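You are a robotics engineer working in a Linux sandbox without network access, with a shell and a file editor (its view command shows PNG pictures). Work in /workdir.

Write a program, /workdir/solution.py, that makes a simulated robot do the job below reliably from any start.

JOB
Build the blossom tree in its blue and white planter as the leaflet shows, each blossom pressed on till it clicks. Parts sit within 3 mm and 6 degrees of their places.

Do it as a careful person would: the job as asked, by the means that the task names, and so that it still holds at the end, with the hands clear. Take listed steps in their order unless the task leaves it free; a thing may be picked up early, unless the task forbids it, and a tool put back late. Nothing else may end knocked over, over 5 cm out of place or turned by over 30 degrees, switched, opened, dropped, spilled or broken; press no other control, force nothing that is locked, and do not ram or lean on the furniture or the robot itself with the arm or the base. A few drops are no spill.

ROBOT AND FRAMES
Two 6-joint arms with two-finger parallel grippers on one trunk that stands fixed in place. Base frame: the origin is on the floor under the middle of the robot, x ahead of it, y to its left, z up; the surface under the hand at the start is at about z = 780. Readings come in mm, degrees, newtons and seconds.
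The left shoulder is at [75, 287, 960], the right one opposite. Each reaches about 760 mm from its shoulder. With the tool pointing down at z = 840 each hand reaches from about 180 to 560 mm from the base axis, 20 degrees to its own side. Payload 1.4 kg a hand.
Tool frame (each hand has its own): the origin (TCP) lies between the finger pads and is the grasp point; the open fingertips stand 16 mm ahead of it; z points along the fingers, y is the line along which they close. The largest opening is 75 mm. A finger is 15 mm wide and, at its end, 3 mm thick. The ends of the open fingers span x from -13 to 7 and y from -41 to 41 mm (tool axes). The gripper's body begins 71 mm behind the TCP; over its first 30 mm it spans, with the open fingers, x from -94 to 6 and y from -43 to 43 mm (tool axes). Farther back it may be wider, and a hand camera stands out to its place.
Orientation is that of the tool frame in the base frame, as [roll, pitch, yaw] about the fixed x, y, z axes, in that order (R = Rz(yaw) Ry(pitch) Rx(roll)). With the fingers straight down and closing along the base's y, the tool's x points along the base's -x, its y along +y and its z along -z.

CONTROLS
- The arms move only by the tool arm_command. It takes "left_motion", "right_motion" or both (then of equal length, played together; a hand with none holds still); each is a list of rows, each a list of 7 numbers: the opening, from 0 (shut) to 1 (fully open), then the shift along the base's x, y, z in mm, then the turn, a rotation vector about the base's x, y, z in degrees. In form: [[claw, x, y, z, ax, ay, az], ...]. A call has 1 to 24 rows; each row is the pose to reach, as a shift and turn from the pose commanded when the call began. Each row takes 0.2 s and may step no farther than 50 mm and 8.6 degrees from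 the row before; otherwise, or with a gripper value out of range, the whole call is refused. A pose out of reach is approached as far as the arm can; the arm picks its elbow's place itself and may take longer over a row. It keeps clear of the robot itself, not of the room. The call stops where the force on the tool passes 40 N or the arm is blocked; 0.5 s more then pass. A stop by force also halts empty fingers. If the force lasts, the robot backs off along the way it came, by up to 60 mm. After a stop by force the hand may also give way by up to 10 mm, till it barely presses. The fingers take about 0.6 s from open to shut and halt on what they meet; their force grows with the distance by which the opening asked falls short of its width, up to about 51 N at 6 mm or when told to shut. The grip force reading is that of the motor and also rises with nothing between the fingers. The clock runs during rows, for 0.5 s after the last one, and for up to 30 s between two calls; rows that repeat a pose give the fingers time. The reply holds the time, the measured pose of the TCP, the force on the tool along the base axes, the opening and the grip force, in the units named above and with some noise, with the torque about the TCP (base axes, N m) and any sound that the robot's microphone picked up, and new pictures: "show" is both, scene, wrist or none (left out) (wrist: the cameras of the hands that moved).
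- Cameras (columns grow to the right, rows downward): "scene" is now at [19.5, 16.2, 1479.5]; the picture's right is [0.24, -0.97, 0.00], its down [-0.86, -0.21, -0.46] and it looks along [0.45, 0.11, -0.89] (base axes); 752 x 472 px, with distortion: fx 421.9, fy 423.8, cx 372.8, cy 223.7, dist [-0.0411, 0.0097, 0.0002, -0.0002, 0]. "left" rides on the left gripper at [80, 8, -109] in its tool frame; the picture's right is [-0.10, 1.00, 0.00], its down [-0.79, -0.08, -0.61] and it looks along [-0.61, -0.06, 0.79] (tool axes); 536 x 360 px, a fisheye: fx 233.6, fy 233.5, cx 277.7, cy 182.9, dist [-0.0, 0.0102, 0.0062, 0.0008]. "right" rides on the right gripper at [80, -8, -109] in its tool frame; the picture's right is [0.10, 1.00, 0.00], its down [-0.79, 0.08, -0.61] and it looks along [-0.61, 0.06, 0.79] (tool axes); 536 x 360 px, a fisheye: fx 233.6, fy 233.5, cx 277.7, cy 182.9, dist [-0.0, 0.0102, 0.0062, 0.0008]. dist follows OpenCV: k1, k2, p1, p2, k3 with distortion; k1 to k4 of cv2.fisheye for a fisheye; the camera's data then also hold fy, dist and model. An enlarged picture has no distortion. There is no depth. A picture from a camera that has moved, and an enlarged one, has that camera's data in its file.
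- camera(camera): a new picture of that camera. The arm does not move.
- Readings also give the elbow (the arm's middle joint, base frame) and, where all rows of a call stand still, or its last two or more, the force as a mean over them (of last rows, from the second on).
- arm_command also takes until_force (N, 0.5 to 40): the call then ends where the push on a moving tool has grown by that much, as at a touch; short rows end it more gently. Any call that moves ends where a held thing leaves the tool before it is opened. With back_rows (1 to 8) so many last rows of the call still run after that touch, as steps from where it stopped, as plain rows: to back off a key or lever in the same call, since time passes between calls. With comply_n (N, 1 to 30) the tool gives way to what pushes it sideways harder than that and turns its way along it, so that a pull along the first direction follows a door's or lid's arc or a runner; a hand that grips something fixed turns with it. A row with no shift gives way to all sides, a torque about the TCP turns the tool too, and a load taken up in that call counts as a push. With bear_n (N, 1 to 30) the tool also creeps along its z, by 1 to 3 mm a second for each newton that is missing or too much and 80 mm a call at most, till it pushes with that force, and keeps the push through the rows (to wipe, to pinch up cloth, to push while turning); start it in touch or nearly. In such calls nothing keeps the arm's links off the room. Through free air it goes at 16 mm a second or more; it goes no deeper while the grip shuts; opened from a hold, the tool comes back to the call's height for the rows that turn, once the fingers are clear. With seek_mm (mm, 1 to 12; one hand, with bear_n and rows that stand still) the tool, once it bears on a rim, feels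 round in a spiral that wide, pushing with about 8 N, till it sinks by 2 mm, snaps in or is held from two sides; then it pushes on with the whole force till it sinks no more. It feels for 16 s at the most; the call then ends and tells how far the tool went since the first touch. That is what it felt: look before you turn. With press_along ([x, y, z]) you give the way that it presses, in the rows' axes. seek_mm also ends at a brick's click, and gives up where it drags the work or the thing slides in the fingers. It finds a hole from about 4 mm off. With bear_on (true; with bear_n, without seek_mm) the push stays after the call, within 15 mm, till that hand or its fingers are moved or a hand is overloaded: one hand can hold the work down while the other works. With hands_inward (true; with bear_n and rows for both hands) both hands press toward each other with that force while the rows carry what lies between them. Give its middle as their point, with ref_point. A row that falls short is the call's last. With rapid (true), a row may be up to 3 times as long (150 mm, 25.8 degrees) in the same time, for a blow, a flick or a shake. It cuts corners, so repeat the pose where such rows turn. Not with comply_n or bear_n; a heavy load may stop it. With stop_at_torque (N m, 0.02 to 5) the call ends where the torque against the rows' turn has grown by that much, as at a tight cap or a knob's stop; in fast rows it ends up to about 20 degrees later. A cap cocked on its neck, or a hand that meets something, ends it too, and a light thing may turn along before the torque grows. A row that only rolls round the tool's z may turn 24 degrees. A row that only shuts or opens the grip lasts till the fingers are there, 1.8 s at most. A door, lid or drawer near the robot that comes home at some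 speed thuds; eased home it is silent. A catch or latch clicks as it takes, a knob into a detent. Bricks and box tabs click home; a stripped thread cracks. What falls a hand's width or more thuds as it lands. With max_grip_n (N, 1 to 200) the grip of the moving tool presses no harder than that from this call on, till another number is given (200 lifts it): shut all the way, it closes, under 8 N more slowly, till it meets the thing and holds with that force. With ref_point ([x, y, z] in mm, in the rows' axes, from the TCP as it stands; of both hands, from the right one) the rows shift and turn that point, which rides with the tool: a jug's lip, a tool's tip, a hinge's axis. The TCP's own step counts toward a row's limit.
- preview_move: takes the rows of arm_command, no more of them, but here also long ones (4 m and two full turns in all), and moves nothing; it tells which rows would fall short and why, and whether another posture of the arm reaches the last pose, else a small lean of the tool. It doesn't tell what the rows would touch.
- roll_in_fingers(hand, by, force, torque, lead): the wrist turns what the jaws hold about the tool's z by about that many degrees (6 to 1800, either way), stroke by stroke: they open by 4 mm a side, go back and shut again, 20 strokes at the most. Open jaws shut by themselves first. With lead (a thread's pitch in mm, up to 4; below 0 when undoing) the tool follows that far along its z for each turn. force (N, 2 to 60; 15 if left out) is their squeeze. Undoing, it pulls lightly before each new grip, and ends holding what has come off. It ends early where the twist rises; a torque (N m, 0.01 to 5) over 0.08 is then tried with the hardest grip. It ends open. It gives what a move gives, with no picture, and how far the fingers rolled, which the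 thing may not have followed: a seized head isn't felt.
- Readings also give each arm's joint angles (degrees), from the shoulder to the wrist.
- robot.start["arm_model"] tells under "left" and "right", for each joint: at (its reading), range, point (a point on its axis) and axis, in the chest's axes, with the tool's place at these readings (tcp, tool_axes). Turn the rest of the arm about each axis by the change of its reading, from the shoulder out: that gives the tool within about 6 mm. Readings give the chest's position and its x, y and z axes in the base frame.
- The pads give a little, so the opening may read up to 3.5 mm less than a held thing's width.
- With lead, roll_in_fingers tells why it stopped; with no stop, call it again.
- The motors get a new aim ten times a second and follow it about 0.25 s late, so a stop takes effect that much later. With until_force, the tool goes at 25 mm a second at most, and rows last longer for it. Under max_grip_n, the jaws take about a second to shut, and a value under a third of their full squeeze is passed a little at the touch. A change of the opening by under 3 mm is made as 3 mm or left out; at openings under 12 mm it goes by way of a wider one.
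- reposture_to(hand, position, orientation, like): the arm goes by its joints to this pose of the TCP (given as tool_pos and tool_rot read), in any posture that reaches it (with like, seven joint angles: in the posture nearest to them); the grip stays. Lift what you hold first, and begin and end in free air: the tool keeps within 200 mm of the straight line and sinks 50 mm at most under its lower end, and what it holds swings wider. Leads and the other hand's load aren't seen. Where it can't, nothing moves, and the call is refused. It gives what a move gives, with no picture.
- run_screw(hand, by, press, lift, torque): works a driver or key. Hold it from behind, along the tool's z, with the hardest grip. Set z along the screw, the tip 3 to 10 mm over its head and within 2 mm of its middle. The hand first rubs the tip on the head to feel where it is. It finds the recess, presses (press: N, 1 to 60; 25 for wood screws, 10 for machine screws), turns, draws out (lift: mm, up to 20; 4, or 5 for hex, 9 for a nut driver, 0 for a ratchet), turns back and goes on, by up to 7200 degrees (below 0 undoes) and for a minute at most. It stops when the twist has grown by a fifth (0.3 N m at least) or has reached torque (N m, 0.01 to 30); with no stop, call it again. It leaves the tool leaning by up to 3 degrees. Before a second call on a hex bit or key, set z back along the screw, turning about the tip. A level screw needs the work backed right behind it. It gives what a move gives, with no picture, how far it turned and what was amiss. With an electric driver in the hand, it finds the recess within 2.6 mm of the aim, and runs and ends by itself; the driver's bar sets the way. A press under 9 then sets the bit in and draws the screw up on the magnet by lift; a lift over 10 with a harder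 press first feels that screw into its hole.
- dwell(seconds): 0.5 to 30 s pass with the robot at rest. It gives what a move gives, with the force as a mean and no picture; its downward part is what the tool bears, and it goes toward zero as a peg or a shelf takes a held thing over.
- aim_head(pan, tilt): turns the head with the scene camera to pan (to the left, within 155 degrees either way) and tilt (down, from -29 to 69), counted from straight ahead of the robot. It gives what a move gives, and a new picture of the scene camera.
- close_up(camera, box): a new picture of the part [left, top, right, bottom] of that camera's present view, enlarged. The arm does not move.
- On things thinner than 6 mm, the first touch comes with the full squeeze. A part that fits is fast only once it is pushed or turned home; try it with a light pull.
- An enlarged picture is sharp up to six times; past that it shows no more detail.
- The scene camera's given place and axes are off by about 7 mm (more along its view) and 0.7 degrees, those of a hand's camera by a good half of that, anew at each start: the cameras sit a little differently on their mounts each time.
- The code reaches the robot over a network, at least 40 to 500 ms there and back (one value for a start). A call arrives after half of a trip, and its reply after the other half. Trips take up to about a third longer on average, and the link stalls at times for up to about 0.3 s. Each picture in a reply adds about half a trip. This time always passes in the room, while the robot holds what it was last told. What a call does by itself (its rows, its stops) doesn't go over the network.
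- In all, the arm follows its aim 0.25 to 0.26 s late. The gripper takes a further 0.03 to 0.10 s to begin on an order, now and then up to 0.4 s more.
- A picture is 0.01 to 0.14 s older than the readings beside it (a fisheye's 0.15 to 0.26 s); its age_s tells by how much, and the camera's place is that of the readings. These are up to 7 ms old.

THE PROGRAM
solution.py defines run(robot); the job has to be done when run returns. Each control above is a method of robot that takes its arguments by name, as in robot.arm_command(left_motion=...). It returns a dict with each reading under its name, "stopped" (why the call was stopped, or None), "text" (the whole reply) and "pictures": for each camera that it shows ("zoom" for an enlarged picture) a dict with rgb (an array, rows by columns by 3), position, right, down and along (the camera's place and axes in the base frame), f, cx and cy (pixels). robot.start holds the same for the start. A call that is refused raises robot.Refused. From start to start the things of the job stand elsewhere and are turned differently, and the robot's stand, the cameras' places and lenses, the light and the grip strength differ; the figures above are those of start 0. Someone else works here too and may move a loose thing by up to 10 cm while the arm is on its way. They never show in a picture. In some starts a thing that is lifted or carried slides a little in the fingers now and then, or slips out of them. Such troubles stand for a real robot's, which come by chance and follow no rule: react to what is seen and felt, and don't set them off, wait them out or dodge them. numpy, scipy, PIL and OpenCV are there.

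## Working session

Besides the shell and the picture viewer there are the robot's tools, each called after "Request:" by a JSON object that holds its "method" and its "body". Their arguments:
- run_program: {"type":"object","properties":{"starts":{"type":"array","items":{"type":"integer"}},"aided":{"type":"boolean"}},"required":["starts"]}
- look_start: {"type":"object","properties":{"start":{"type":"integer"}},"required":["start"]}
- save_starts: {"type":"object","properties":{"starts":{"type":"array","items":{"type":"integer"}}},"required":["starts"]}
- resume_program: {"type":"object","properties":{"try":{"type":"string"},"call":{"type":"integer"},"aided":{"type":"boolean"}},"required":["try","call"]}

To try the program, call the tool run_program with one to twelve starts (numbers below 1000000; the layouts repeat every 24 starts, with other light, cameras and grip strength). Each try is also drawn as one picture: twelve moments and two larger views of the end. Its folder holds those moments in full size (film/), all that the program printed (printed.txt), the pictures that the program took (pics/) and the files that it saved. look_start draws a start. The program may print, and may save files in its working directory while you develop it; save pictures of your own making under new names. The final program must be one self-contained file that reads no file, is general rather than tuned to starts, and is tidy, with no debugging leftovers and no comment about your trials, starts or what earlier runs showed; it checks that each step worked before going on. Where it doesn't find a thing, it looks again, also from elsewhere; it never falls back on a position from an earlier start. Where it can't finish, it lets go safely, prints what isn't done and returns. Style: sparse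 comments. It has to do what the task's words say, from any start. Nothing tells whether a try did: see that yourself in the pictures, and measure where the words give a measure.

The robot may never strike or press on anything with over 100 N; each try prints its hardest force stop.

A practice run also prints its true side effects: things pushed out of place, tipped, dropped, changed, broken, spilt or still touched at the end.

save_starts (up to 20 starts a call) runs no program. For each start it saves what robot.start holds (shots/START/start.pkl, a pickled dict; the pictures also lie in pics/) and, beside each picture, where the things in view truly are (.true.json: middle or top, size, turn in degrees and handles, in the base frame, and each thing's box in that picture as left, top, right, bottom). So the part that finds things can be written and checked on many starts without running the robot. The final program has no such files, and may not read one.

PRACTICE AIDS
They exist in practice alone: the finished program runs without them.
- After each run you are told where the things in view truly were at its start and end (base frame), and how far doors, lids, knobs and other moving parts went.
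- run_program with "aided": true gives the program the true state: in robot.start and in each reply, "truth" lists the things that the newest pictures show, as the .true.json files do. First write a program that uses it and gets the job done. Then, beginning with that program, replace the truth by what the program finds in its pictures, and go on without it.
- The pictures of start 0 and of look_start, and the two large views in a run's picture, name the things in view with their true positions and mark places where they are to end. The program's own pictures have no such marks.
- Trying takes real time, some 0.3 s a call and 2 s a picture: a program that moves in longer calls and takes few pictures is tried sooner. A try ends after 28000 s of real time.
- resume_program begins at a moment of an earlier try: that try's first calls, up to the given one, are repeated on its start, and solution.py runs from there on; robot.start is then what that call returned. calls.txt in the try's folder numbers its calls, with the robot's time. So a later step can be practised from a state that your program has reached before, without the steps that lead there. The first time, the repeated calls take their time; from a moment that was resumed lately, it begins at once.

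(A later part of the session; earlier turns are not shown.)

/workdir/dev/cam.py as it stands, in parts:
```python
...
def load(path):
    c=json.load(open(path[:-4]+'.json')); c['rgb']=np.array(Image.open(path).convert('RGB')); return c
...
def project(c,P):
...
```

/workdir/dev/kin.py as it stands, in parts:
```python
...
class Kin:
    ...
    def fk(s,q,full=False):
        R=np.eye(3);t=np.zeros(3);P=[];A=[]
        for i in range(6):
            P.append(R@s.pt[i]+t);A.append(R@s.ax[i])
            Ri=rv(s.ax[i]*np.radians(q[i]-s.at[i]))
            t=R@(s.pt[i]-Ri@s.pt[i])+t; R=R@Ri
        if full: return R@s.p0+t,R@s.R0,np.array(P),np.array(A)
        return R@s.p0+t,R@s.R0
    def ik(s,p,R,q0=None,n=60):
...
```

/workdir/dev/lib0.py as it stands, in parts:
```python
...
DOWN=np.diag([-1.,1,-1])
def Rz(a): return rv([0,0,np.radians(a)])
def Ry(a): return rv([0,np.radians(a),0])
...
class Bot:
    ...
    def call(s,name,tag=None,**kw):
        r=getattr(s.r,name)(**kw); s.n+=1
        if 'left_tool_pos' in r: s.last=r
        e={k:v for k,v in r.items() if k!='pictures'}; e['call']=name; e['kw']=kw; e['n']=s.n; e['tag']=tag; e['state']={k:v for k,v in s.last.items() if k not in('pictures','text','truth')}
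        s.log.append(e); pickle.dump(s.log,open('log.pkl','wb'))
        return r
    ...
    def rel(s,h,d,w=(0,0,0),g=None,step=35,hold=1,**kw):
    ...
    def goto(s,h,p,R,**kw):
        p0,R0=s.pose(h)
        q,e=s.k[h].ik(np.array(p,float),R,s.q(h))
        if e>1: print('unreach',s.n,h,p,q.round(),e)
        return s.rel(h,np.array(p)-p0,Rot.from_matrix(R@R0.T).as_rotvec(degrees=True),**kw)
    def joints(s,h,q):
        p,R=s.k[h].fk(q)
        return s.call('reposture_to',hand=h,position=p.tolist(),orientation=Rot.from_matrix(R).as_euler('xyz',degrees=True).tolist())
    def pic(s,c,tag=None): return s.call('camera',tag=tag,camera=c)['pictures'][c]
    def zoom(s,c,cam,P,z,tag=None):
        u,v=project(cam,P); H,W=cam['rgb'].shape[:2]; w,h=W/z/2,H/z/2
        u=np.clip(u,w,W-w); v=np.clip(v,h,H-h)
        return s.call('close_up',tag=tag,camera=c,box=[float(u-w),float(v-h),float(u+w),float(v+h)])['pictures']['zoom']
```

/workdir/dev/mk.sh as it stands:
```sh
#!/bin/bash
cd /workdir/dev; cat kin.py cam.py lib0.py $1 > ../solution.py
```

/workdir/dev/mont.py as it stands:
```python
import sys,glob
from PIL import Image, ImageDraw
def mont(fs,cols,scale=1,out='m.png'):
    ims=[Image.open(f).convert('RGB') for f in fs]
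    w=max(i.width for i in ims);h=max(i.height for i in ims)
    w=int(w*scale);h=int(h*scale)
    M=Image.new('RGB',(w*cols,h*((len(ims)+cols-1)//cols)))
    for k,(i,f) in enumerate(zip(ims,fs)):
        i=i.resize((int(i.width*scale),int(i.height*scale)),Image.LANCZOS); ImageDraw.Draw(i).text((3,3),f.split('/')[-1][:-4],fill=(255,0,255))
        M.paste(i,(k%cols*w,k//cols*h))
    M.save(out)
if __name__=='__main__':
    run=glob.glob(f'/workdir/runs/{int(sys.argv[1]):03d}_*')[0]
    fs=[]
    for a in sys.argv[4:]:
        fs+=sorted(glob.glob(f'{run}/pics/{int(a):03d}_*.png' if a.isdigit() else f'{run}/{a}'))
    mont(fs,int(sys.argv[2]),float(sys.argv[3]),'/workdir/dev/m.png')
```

View /workdir/dev/m1.png

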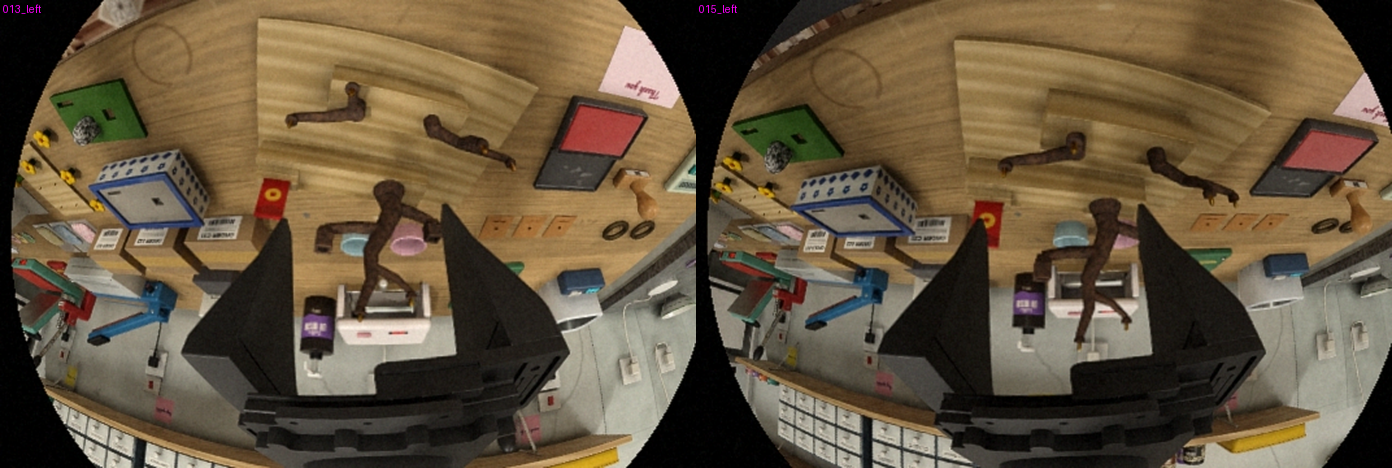

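View /workdir/runs/008_start0/pics/004_scene.png

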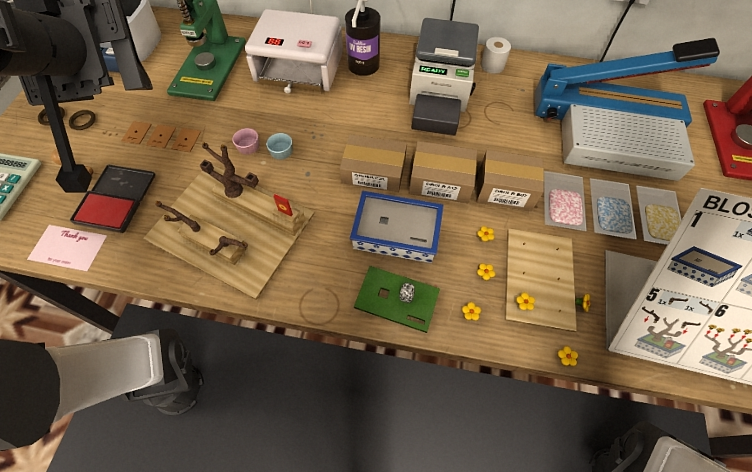

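```bash
cd /workdir/dev; cat > e2.py <<'E'
def run(robot):
    b=Bot(robot)
    b.joints('left',[-20,-20,100,50,90,0])
    b.call('aim_head',pan=5,tilt=60)
    h='right';k=b.k[h]
    q=b.q(h).copy(); out=[]
    def cmd(q1,n=1,hold=1):
        nonlocal q
        p0,R0=k.fk(q); rows=[]
        for i in range(1,n+1+hold):
            p,R=k.fk(q+(q1-q)*min(i,n)/n)
            rows.append([1,*(p-p0),*Rot.from_matrix(R@R0.T).as_rotvec(degrees=True)])
        r=b.call('arm_command',right_motion=np.array(rows).tolist()); q=q1.copy()
        out.append(np.r_[q,b.q(h),b.last['right_tool_pos'],b.last['right_tool_rot'],b.last['right_wrist_force'],b.last['right_torque'],b.last['t']])
    q0,e=k.ik(np.array([390,10,930.]),Rz(35)@Ry(-15)@DOWN); print(q0,e)
    cmd(q0,14)
    for j,st in enumerate([.4,.4,.6,2,2,2]):
        for m in [1,2,3,4,5,4,3,2,1,0,-1,-2,-3,-4,-5,-4,-3,-2,-1,0]:
            q1=q0.copy(); q1[j]+=m*st; cmd(q1)
            if m in(5,-5,0): b.pic('right')
    np.save('out.npy',np.array(out))
E
./mk.sh e2.py
```

```text
(no output)
```

Request:
{"method": "run_program", "body": {"starts": [0]}}

```text
start 0: the program ran to its end; ended at 127 s after 147 calls; force stops 0; side effects: none; picture: runs/009_start0/film.png
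truly, at the start (base frame, mm): planter middle [404.0, 40.0, 806.0], turned -91.0 degrees; moss plate middle [279.0, 18.0, 801.0], turned -99.0 degrees; tree trunk middle [418.0, 352.0, 878.0], turned -106.0 degrees; lucky envelope middle [387.0, 245.0, 846.0], turned -106.0 degrees; long branch middle [330.0, 435.0, 837.0], turned -106.0 degrees; short branch middle [289.0, 317.0, 831.0], turned -106.0 degrees; blossom middle [429.0, -125.0, 790.0], turned 97.0 degrees; blossom middle [274.0, -110.0, 790.0], turned -65.0 degrees; blossom middle [328.0, -301.0, 791.0], turned 144.0 degrees; blossom middle [228.0, -270.0, 790.0], turned 151.0 degrees; blossom middle [353.0, -130.0, 790.0], turned -105.0 degrees; blossom middle [305.0, -198.0, 798.0], turned 153.0 degrees; blossom board middle [365.0, -229.0, 786.0], turned -90.0 degrees; blossom tree leaflet middle [335.0, -555.0, 913.0], turned -94.0 degrees; bead pouch middle [545.0, -280.0, 787.0], turned -90.0 degrees; bead pouch middle [545.0, -375.0, 787.0], turned -90.0 degrees
truly, at the end (base frame, mm): planter middle [404.0, 40.0, 806.0], turned -91.0 degrees; moss plate middle [279.0, 18.0, 801.0], turned -99.0 degrees; tree trunk middle [418.0, 352.0, 878.0], turned -106.0 degrees; lucky envelope middle [387.0, 245.0, 846.0], turned -106.0 degrees; long branch middle [330.0, 435.0, 837.0], turned -106.0 degrees; short branch middle [289.0, 317.0, 831.0], turned -106.0 degrees; blossom middle [429.0, -125.0, 790.0], turned 97.0 degrees; blossom middle [274.0, -110.0, 790.0], turned -65.0 degrees; blossom middle [328.0, -301.0, 791.0], turned 144.0 degrees; blossom middle [228.0, -270.0, 790.0], turned 151.0 degrees; blossom middle [353.0, -130.0, 790.0], turned -105.0 degrees; blossom middle [305.0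, -198.0, 798.0], turned 153.0 degrees; parcel middle [545.0, -30.0, 810.0], turned -90.0 degrees; parcel middle [545.0, 110.0, 805.0], turned -90.0 degrees; parcel middle [545.0, -160.0, 815.0], turned -90.0 degrees; blossom board middle [365.0, -229.0, 786.0], turned -90.0 degrees
[43.20740684 37.60191219 65.15349083 62.3819836  92.11881151  7.93582115] 0.0005910141411399315
```

```bash
cd /workdir/dev; python3 -c "
import numpy as np
np.set_printoptions(precision=2,suppress=True,linewidth=200)
o=np.load('../runs/009_start0/out.npy')
print(o[0])
q0=o[0,:6]
for j in range(6):
    s=o[1+20*j:21+20*j]
    print(j,'cmd',s[:,j]-q0[j]); print('  got',s[:,6+j]-q0[j]); print('  other',np.ptp(s[:,6:12],axis=0))
print(o[21:41,18:24].T)
"; python3 -c "import matplotlib; print(matplotlib.__version__)"; which gcc g++ cc; pip list 2>/dev/null
```

```text
[  43.21   37.6    65.15   62.38   92.12    7.94   43.5    36.6    65.7    63.8    91.6     7.7   382.1     7.3   934.3   179.7    14.   -144.4    -4.6    -3.4    -1.9    -0.01    0.05    0.05
    6.3 ]
0 cmd [ 0.4  0.8  1.2  1.6  2.   1.6  1.2  0.8  0.4  0.  -0.4 -0.8 -1.2 -1.6 -2.  -1.6 -1.2 -0.8 -0.4  0. ]
  got [ 0.39  0.69  0.69  1.29  1.69  1.59  1.49  1.39  0.89  0.49 -0.01 -0.31 -0.71 -1.21 -1.41 -1.41 -1.11 -0.91 -0.71 -0.31]
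  other [3.1 0.2 0.3 1.  0.2 0.1]
1 cmd [ 0.4  0.8  1.2  1.6  2.   1.6  1.2  0.8  0.4  0.  -0.4 -0.8 -1.2 -1.6 -2.  -1.6 -1.2 -0.8 -0.4  0. ]
  got [-0.7 -0.7 -0.   0.5  1.1  1.1  1.   1.   1.   1.   0.9  0.9  0.5 -0.  -0.3 -0.4 -0.4 -0.3 -0.3 -0.3]
  other [0.2 1.8 0.1 0.2 0.1 0. ]
2 cmd [ 0.6  1.2  1.8  2.4  3.   2.4  1.8  1.2  0.6  0.  -0.6 -1.2 -1.8 -2.4 -3.  -2.4 -1.8 -1.2 -0.6  0. ]
  got [ 0.15  0.35  1.55  1.85  2.45  2.45  2.45  2.35  1.95  1.65  0.75  0.65 -0.85 -1.75 -1.85 -1.95 -1.95 -1.85 -1.15 -0.75]
  other [0.1 0.  4.4 0.  0.1 0. ]
3 cmd [  2.   4.   6.   8.  10.   8.   6.   4.   2.   0.  -2.  -4.  -6.  -8. -10.  -8.  -6.  -4.  -2.   0.]
  got [ 0.82  3.22  5.12  6.92  9.42  8.62  6.92  4.82  3.22  1.52 -0.68 -2.88 -4.68 -6.18 -8.38 -8.48 -7.08 -5.08 -2.48 -0.38]
  other [ 0.1  0.1  0.1 17.9  0.1  0.2]
4 cmd [  2.   4.   6.   8.  10.   8.   6.   4.   2.   0.  -2.  -4.  -6.  -8. -10.  -8.  -6.  -4.  -2.   0.]
  got [ 1.18  3.28  5.38  7.28  9.28  8.68  6.68  4.68  2.68  0.78 -1.22 -3.12 -5.22 -7.12 -9.12 -8.12 -6.42 -4.62 -2.62 -0.52]
  other [ 0.2  0.   0.   0.1 18.4  0.1]
5 cmd [  2.   4.   6.   8.  10.   8.   6.   4.   2.   0.  -2.  -4.  -6.  -8. -10.  -8.  -6.  -4.  -2.   0.]
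  got [ 1.26  3.36  5.46  7.16  9.26  8.66  6.66  4.66  2.66  0.56 -1.34 -3.44 -5.44 -7.34 -9.34 -8.54 -6.54 -4.64 -2.84 -0.74]
  other [ 0.1  0.1  0.3  0.1  0.2 18.6]
[[-1.9  -0.5  -2.3  -2.5  -1.9  -2.7  -0.5   0.3   1.   -0.4   1.7   0.2   0.6   1.9   1.4   3.    2.   -0.8   1.9   1.5 ]
 [-2.3  -0.5  -2.4  -1.2  -2.7  -1.5  -1.8  -0.1   1.3  -0.1   1.8  -0.1   1.7   0.8   0.5   2.6   1.4  -1.5   1.6   0.4 ]
 [-0.1   1.3  -0.1   0.   -1.1   0.3  -0.2   0.   -0.4   0.2   0.4  -1.   -1.2  -0.1   0.    1.    1.   -0.5   0.2  -0.4 ]
 [-0.01  0.   -0.01  0.02 -0.01  0.01  0.    0.02 -0.01  0.02  0.03  0.    0.03  0.02 -0.01  0.   -0.04 -0.01 -0.05 -0.02]
 [ 0.01  0.05  0.04 -0.03  0.04  0.05 -0.02 -0.01 -0.02 -0.03  0.01  0.    0.03  0.03  0.03  0.01  0.02 -0.05  0.02  0.  ]
 [ 0.    0.01  0.01  0.02  0.02  0.01  0.02  0.    0.06  0.    0.01 -0.01  0.02  0.02  0.03  0.01  0.    0.    0.01  0.03]]Traceback (most recent call last):
  File "<string>", line 1, in <module>
    import matplotlib; print(matplotlib.__version__)
    ^^^^^^^^^^^^^^^^^
ModuleNotFoundError: No module named 'matplotlib'
which: no gcc in (/usr/local/sbin:/usr/local/bin:/usr/sbin:/usr/bin:/sbin:/bin)
which: no g++ in (/usr/local/sbin:/usr/local/bin:/usr/sbin:/usr/bin:/sbin:/bin)
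which: no cc in (/usr/local/sbin:/usr/local/bin:/usr/sbin:/usr/bin:/sbin:/bin)
```

```bash
cd /workdir/dev
cat >> lib0.py <<'E'
    def jmove(s,h,q1,g=None,**kw):
        k=s.k[h]; q=s.q(h); q1=np.array(q1,float)
        if g is not None: s.grip[h]=g
        m=1
        while True:
            T=[k.fk(q+(q1-q)*i/m) for i in range(m+1)]
            if all(np.linalg.norm(a[0]-c[0])<45 and Rot.from_matrix(a[1]@c[1].T).magnitude()<np.radians(8.2) for a,c in zip(T,T[1:])): break
            m+=1
        i=0
        while i<m:
            p0,R0=T[i]; seg=T[i+1:i+21]; i+=len(seg)
            r=s.call('arm_command',**{h+'_motion':[[s.grip[h],*(p-p0).tolist(),*Rot.from_matrix(R@R0.T).as_rotvec(degrees=True).tolist()] for p,R in seg]},**kw)
            if r['stopped']: print('stopped',s.n,r['stopped']); break
E
cat > e3.py <<'E'
def run(robot):
    b=Bot(robot)
    P={'left':[-20,-20,100,50,90,0],'right':[-20,-20,100,50,90,0]}
    b.joints('left',P['left']); b.joints('right',P['right'])
    b.call('aim_head',pan=15,tilt=55); c=b.pic('scene')
    T,L,S,E=np.array([499,330,890.]),np.array([404,406,845.]),np.array([373,284,840.]),np.array([477,221,846.])
    for p,z in ((T,5),(L,6),(S,6),(E,6),([525,1,820],6),([379,59,790],6)): b.zoom('scene',c,p,z,tag='head')
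    b.jmove('left',[0,5,92,83,90,0])
    views=[('left',[350,345,1000],-12,40),('left',[375,350,910],-12,50),('left',[300,360,905],-12,45),('left',[370,470,925],-60,40),('left',[430,500,925],-85,30),('left',[370,200,930],40,35),('left',[430,170,930],70,25),('left',[420,330,1010],0,0),('left',[350,340,930],0,0)]
    for h,p,az,th in views:
        R=Rz(az)@Ry(-th)@DOWN; p=np.array(p,float)
        q,e=b.k[h].ik(p,R,[0,30,90,50,90,0])
        if e>1: print('skip',p,az,th,q.round()); continue
        b.rel(h,[0,0,max(0,1000-b.pose(h)[0][2])])
        q2,e=b.k[h].ik(np.r_[p[:2],max(p[2],1000)],R,q); b.jmove(h,q2); b.goto(h,p,R)
        c=b.pic(h)
        for t,sz in ((T,190),(L,100),(S,80)):
            d=np.linalg.norm(t-c['position']); z=float(np.clip(360/(233*sz/d)*.9,1.5,6))
            b.zoom(h,c,t,z)
E
./mk.sh e3.py
```

```text
(no output)
```

Request:
{"method": "run_program", "body": {"starts": [1]}}

```text
start 1: the program ran to its end; ended at 66 s after 60 calls; force stops 0; side effects: none; picture: runs/010_start1/film.png
truly, at the start (base frame, mm): planter middle [525.0, 1.0, 806.0], turned -96.0 degrees; moss plate middle [379.0, 59.0, 801.0], turned -73.0 degrees; tree trunk middle [499.0, 330.0, 878.0], turned -102.0 degrees; lucky envelope middle [477.0, 221.0, 846.0], turned -102.0 degrees; long branch middle [404.0, 406.0, 837.0], turned -102.0 degrees; short branch middle [373.0, 284.0, 831.0], turned -102.0 degrees; blossom middle [386.0, -87.0, 790.0], turned 91.0 degrees; blossom middle [406.0, -296.0, 798.0], turned 59.0 degrees; blossom middle [332.0, -315.0, 790.0], turned -179.0 degrees; blossom middle [495.0, -147.0, 790.0], turned 35.0 degrees; blossom middle [361.0, -141.0, 790.0], turned 99.0 degrees; blossom middle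 [513.0, -257.0, 798.0], turned 177.0 degrees; branch rack middle [443.0, 330.0, 804.0], turned -102.0 degrees; blossom board middle [461.0, -251.0, 786.0], turned -90.0 degrees; parcel middle [645.0, 60.0, 805.0], turned -90.0 degrees; parcel middle [645.0, -80.0, 810.0], turned -90.0 degrees
truly, at the end (base frame, mm): planter middle [525.0, 1.0, 806.0], turned -96.0 degrees; moss plate middle [379.0, 59.0, 801.0], turned -73.0 degrees; tree trunk middle [499.0, 330.0, 878.0], turned -102.0 degrees; lucky envelope middle [477.0, 221.0, 846.0], turned -102.0 degrees; long branch middle [404.0, 406.0, 837.0], turned -102.0 degrees; short branch middle [373.0, 284.0, 831.0], turned -102.0 degrees; blossom middle [386.0, -87.0, 790.0], turned 91.0 degrees; blossom middle [406.0, -296.0, 798.0], turned 59.0 degrees; blossom middle [332.0, -315.0, 790.0], turned -179.0 degrees; blossom middle [495.0, -147.0, 790.0], turned 35.0 degrees; blossom middle [361.0, -141.0, 790.0], turned 99.0 degrees; blossom middle [513.0, -257.0, 798.0], turned 177.0 degrees; branch rack middle [443.0, 330.0, 804.0], turned -102.0 degrees; ink pad middle [480.0, 560.0, 788.0], turned -90.0 degrees; thank-you card middle [360.0, 600.0, 780.0], turned -90.0 degrees; blossom tree leaflet middle [456.0, -560.0, 913.0], turned -89.0 degrees
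skip [430. 500. 925.] -85 30 [ -34.   46.   53.   88.   64. -118.]
skip [ 420.  330. 1010.] 0 0 [-4. 33. 55. 88. 90. -4.]
```

```bash
cd /workdir/dev; ls ../runs/010_start1/pics/*.png | xargs -n1 basename | tr '\n' ' '; python3 - <<'E'
import glob
from mont import mont
fs=sorted(glob.glob('../runs/010_start1/pics/*zoom.png'))[6:]
mont(fs,3,.85)
E
```

```text
000_left.png 000_right.png 000_scene.png 003_scene.png 004_scene.png 005_zoom.png 006_zoom.png 007_zoom.png 008_zoom.png 009_zoom.png 010_zoom.png 016_left.png 018_zoom.png 019_zoom.png 020_zoom.png 025_left.png 026_zoom.png 027_zoom.png 028_zoom.png 033_left.png 034_zoom.png 035_zoom.png 036_zoom.png 041_left.png 042_zoom.png 044_zoom.png 045_zoom.png 050_left.png 051_zoom.png 052_zoom.png 053_zoom.png 058_left.png 059_zoom.png 060_zoom.png 062_zoom.png 067_left.png 068_zoom.png 069_zoom.png 070_zoom.png 
```

View /workdir/dev/m.png

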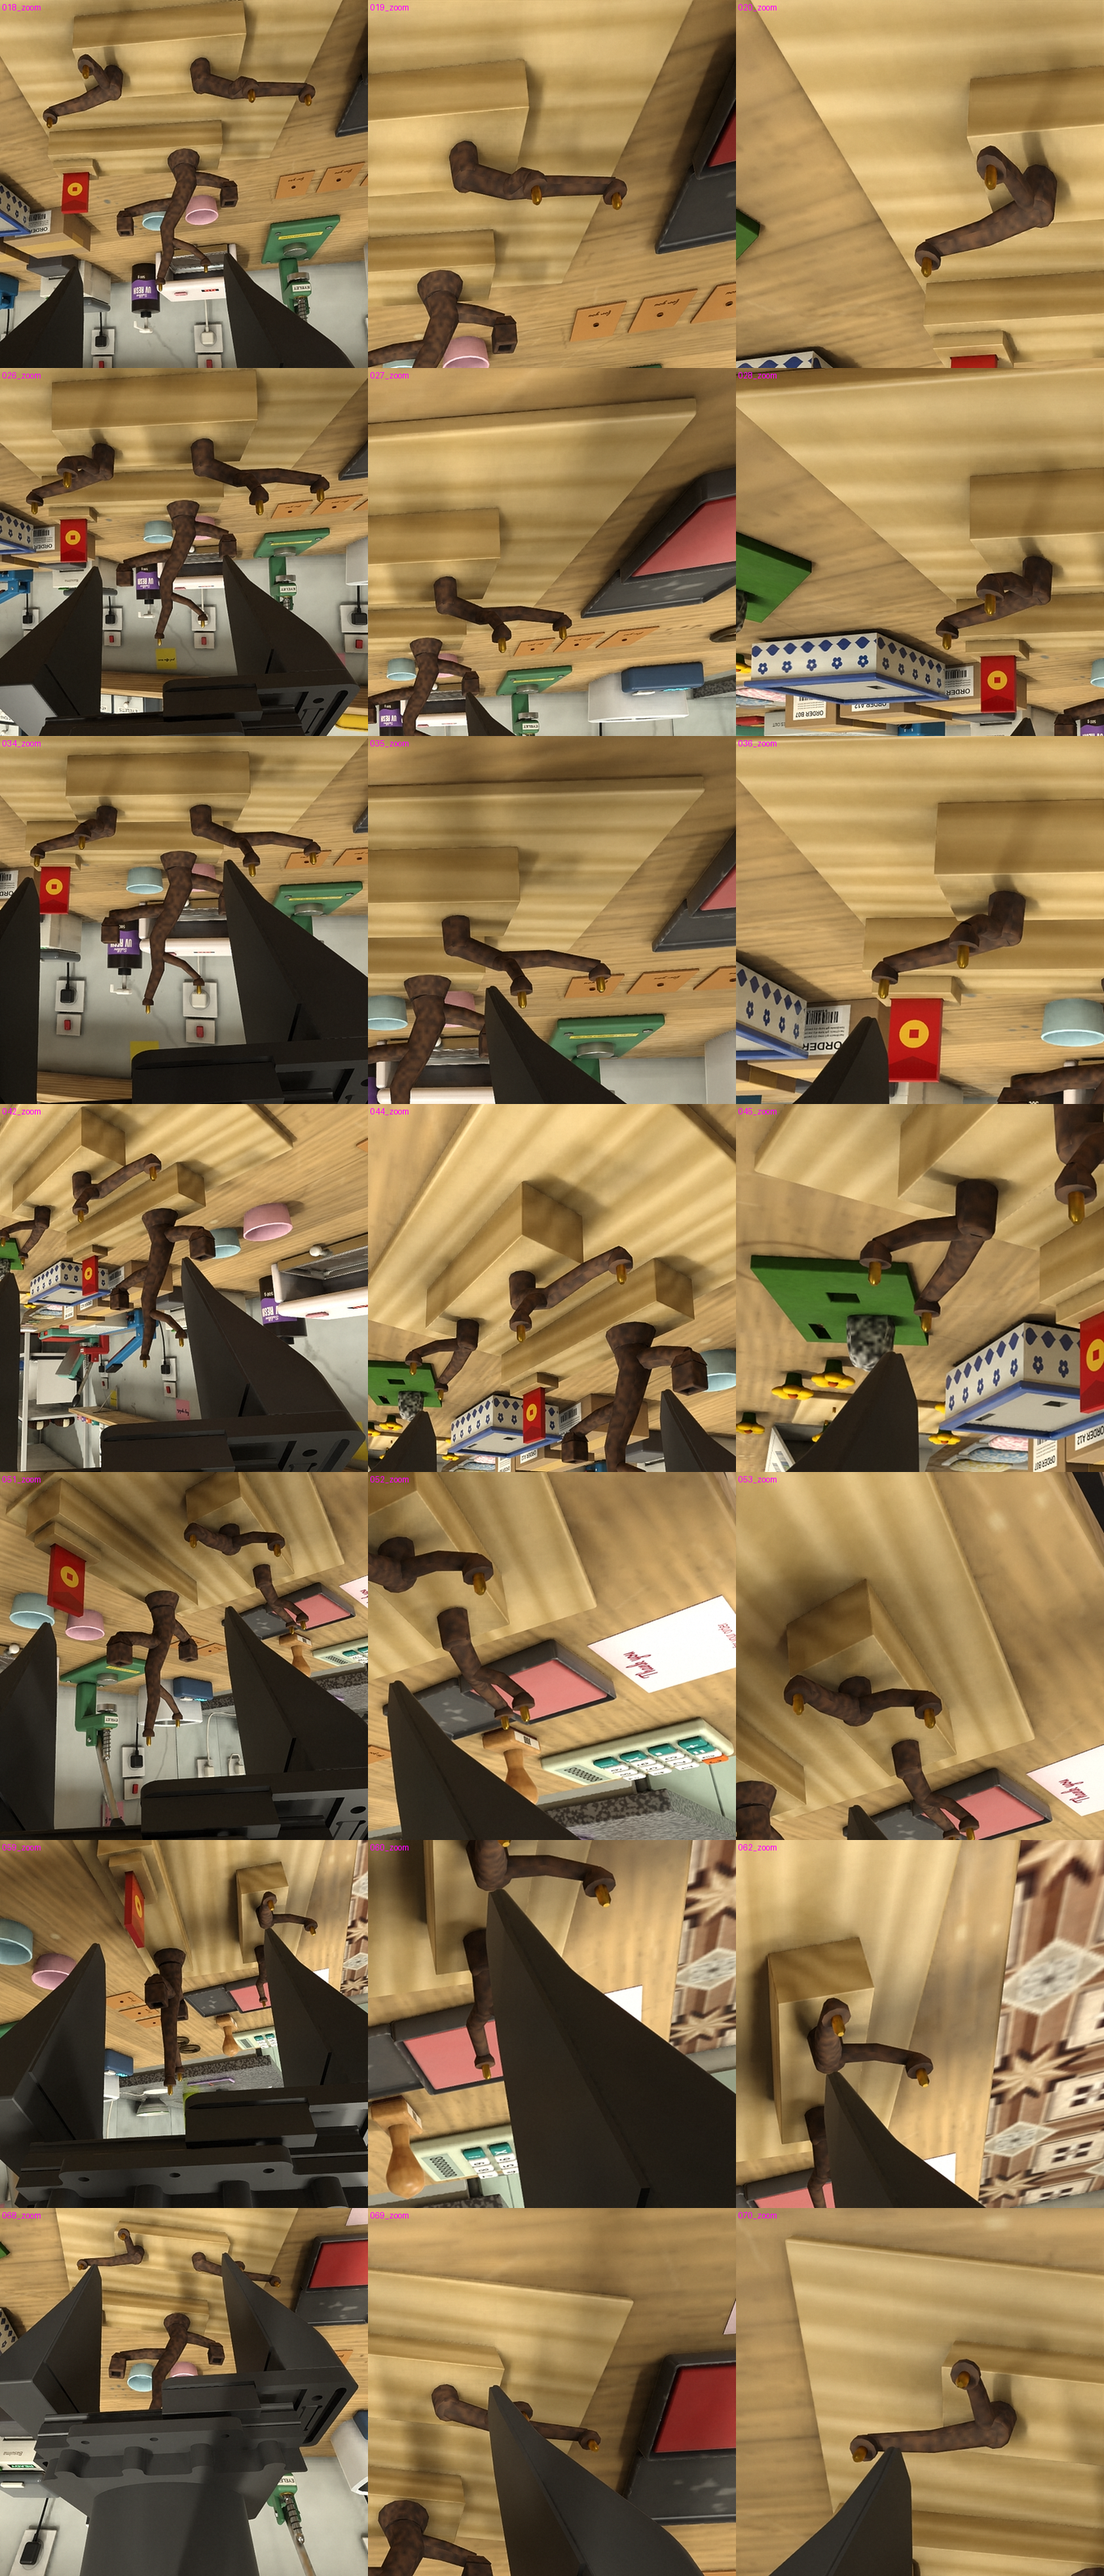

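```bash
cd /workdir/dev; cat ../runs/010_start1/pics/034_zoom.json; echo; cat ../runs/010_start1/pics/005_zoom.json; echo; sed -n 14,22p ../runs/010_start1/calls.txt; cat > rect.py <<'E'
from cam import *
def rect(c,o,u,v,ar,br,S=5,grid=10):
    a,b=np.meshgrid(np.arange(ar[0],ar[1],1/S),np.arange(br[1],br[0],-1/S))
    P=np.array(o)+a[...,None]*np.array(u)+b[...,None]*np.array(v)
    uv=project(c,P).astype(np.float32)
    im=cv2.remap(c['rgb'],uv[...,0],uv[...,1],cv2.INTER_CUBIC)
    im=(255*(im/255.)**.7).astype(np.uint8); ov=im.copy()
    for x in range(int(np.ceil(ar[0]/grid))*grid,ar[1],grid):
        X=int((x-ar[0])*S); cv2.line(ov,(X,0),(X,im.shape[0]),(0,255,255),1); cv2.putText(im,str(x),(X+1,10),0,.35,(0,0,255));cv2.putText(ov,str(x),(X+1,10),0,.35,(0,0,255))
    for y in range(int(np.ceil(br[0]/grid))*grid,br[1],grid):
        Y=int((br[1]-y)*S); cv2.line(ov,(0,Y),(im.shape[1],Y),(0,255,255),1); cv2.putText(im,str(y),(1,Y-1),0,.35,(0,0,255));cv2.putText(ov,str(y),(1,Y-1),0,.35,(0,0,255))
    return cv2.addWeighted(im,.7,ov,.3,0)
def hcat(ims):
    h=max(i.shape[0] for i in ims); return np.hstack([np.pad(i,((0,h-i.shape[0]),(0,4),(0,0))) for i in ims])
E
python3 - <<'E'
from rect import *
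D='../runs/010_start1/pics/'
y=np.radians(-102);u=[np.cos(y),np.sin(y),0];w=np.array([-np.sin(y),np.cos(y),0]);v=[0,0,1]
a=rect(load(D+'026_zoom.png'),[499,330,816],u,v,(-75,75),(-15,170),4)
b=rect(load(D+'005_zoom.png'),[499,330,816],u,v,(-75,75),(-15,170),4)
Image.fromarray(hcat([a,b])).save('m.png')
a=rect(load(D+'035_zoom.png'),np.array([404,406,816])+10*w,u,v,(-60,60),(-15,75),5)
b=rect(load(D+'036_zoom.png'),np.array([373,284,816])+16*w,u,v,(-50,50),(-15,75),5)
Image.fromarray(hcat([a,b])).save('m1.png')
E
```

```text
{"position": [161.6, 395.1, 938.9], "right": [0.2921, 0.9548, 0.0538], "down": [0.1293, -0.0951, 0.9871], "along": [0.9476, -0.2813, -0.1512], "f": 527.9, "cx": 200.8, "cy": 263.6, "age_s": 0.256}
{"position": [28.3, 19.7, 1489.0], "right": [0.2572, -0.9664, 0.0], "down": [-0.7909, -0.2105, -0.5746], "along": [0.5553, 0.1478, -0.8184], "f": 2096.0, "cx": 848.3, "cy": 482.9, "age_s": 0.028}
14 16.2 s arm_command
15 16.7 s camera
16 17.3 s close_up
17 17.9 s close_up
18 18.5 s close_up
19 20.0 s arm_command
20 21.4 s arm_command
21 23.1 s arm_command
22 23.4 s camera
```

View /workdir/dev/m.png

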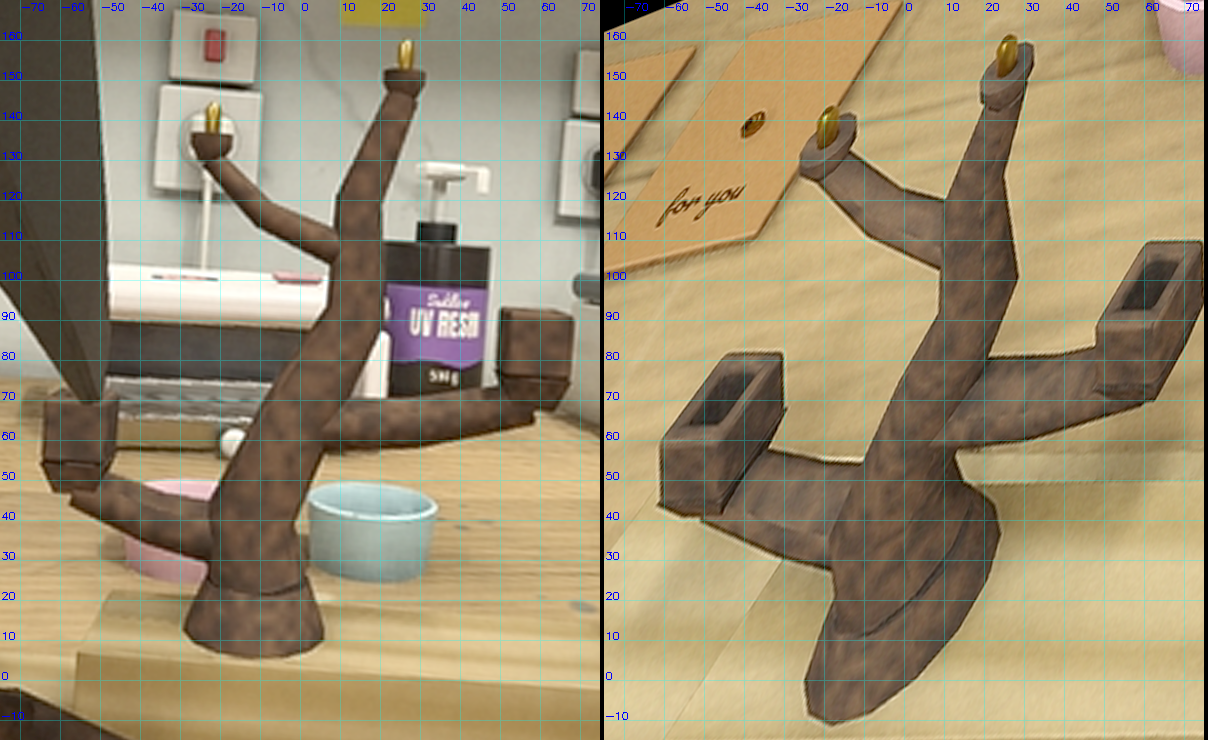

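View /workdir/dev/m1.png

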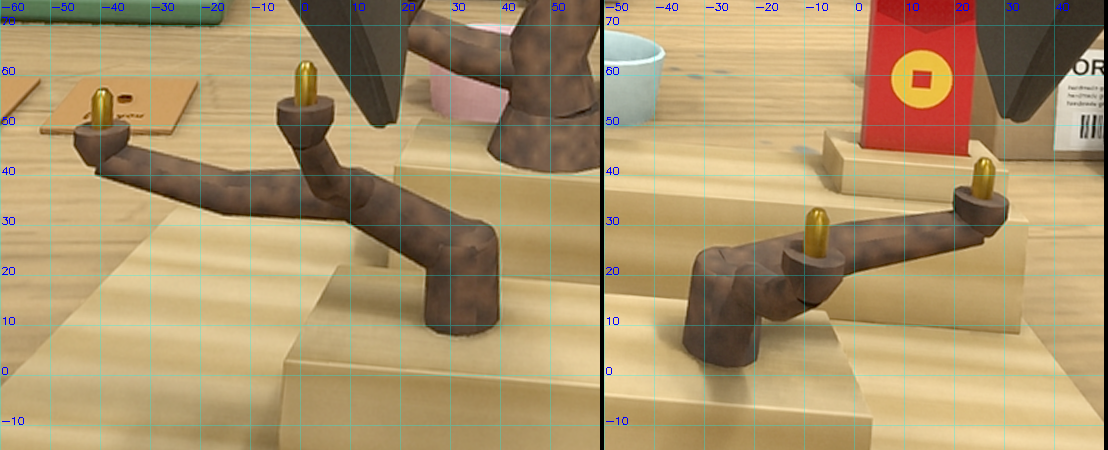

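```bash
cd /workdir/dev; python3 - <<'E'
import pickle,numpy as np
from PIL import Image
ims=[]
for s in range(24):
    st=pickle.load(open(f'../shots/{s}/start.pkl','rb'))
    ims.append(np.array(Image.fromarray(st['pictures']['left' if s%2 else 'right']['rgb']).resize((268,180),Image.LANCZOS)))
M=np.vstack([np.hstack(ims[i*6:i*6+6]) for i in range(4)])
Image.fromarray(M).save('m.png')
for s in range(0,24,2):
    st=pickle.load(open(f'../shots/{s}/start.pkl','rb'))
    print(s,[(np.median(st['pictures'][h]['rgb'][315:345,230:330].reshape(-1,3),0)).tolist() for h in('left','right')],[st['pictures'][h]['f'] for h in('scene','left','right')],[st['pictures'][h]['cx'] for h in('scene','left','right')],st['chest position'])
E
```

```text
0 [[46.0, 44.0, 40.0], [22.0, 20.0, 18.0]] [421.9, 233.6, 233.6] [372.8, 277.7, 277.7] [-0.1, 0.0, 960.0]
2 [[39.0, 35.0, 30.0], [20.0, 17.0, 14.0]] [365.4, 233.6, 233.6] [372.8, 277.7, 277.7] [-0.1, -0.1, 960.0]
4 [[39.0, 42.0, 40.0], [42.0, 43.0, 41.0]] [356.0, 233.6, 233.6] [372.8, 277.7, 277.7] [0.1, 0.0, 959.9]
6 [[43.0, 43.0, 43.0], [25.0, 23.0, 21.0]] [427.9, 233.6, 233.6] [372.8, 277.7, 277.7] [0.1, -0.1, 960.0]
8 [[38.0, 36.0, 34.0], [50.0, 48.0, 46.0]] [376.5, 233.6, 233.6] [372.8, 277.7, 277.7] [0.1, -0.0, 959.8]
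10 [[38.0, 35.0, 32.0], [43.0, 40.0, 38.0]] [327.8, 233.6, 233.6] [372.8, 277.7, 277.7] [0.1, -0.1, 960.1]
12 [[47.0, 46.0, 42.0], [30.0, 26.0, 22.0]] [404.0, 233.6, 233.6] [372.8, 277.7, 277.7] [0.1, -0.1, 959.9]
14 [[49.0, 48.0, 44.0], [46.0, 47.0, 46.0]] [336.4, 233.6, 233.6] [372.8, 277.7, 277.7] [-0.1, -0.2, 960.0]
16 [[46.0, 42.0, 38.0], [42.0, 39.0, 36.0]] [346.0, 233.6, 233.6] [372.8, 277.7, 277.7] [0.2, 0.0, 960.0]
18 [[42.0, 40.0, 35.0], [21.0, 21.0, 18.0]] [407.5, 233.6, 233.6] [372.8, 277.7, 277.7] [0.1, 0.2, 959.9]
20 [[46.0, 43.0, 43.0], [55.0, 53.0, 53.0]] [372.9, 233.6, 233.6] [372.8, 277.7, 277.7] [0.3, -0.1, 960.0]
22 [[39.0, 37.0, 34.0], [55.0, 53.0, 51.0]] [367.2, 233.6, 233.6] [372.8, 277.7, 277.7] [0.0, -0.2, 960.1]
```

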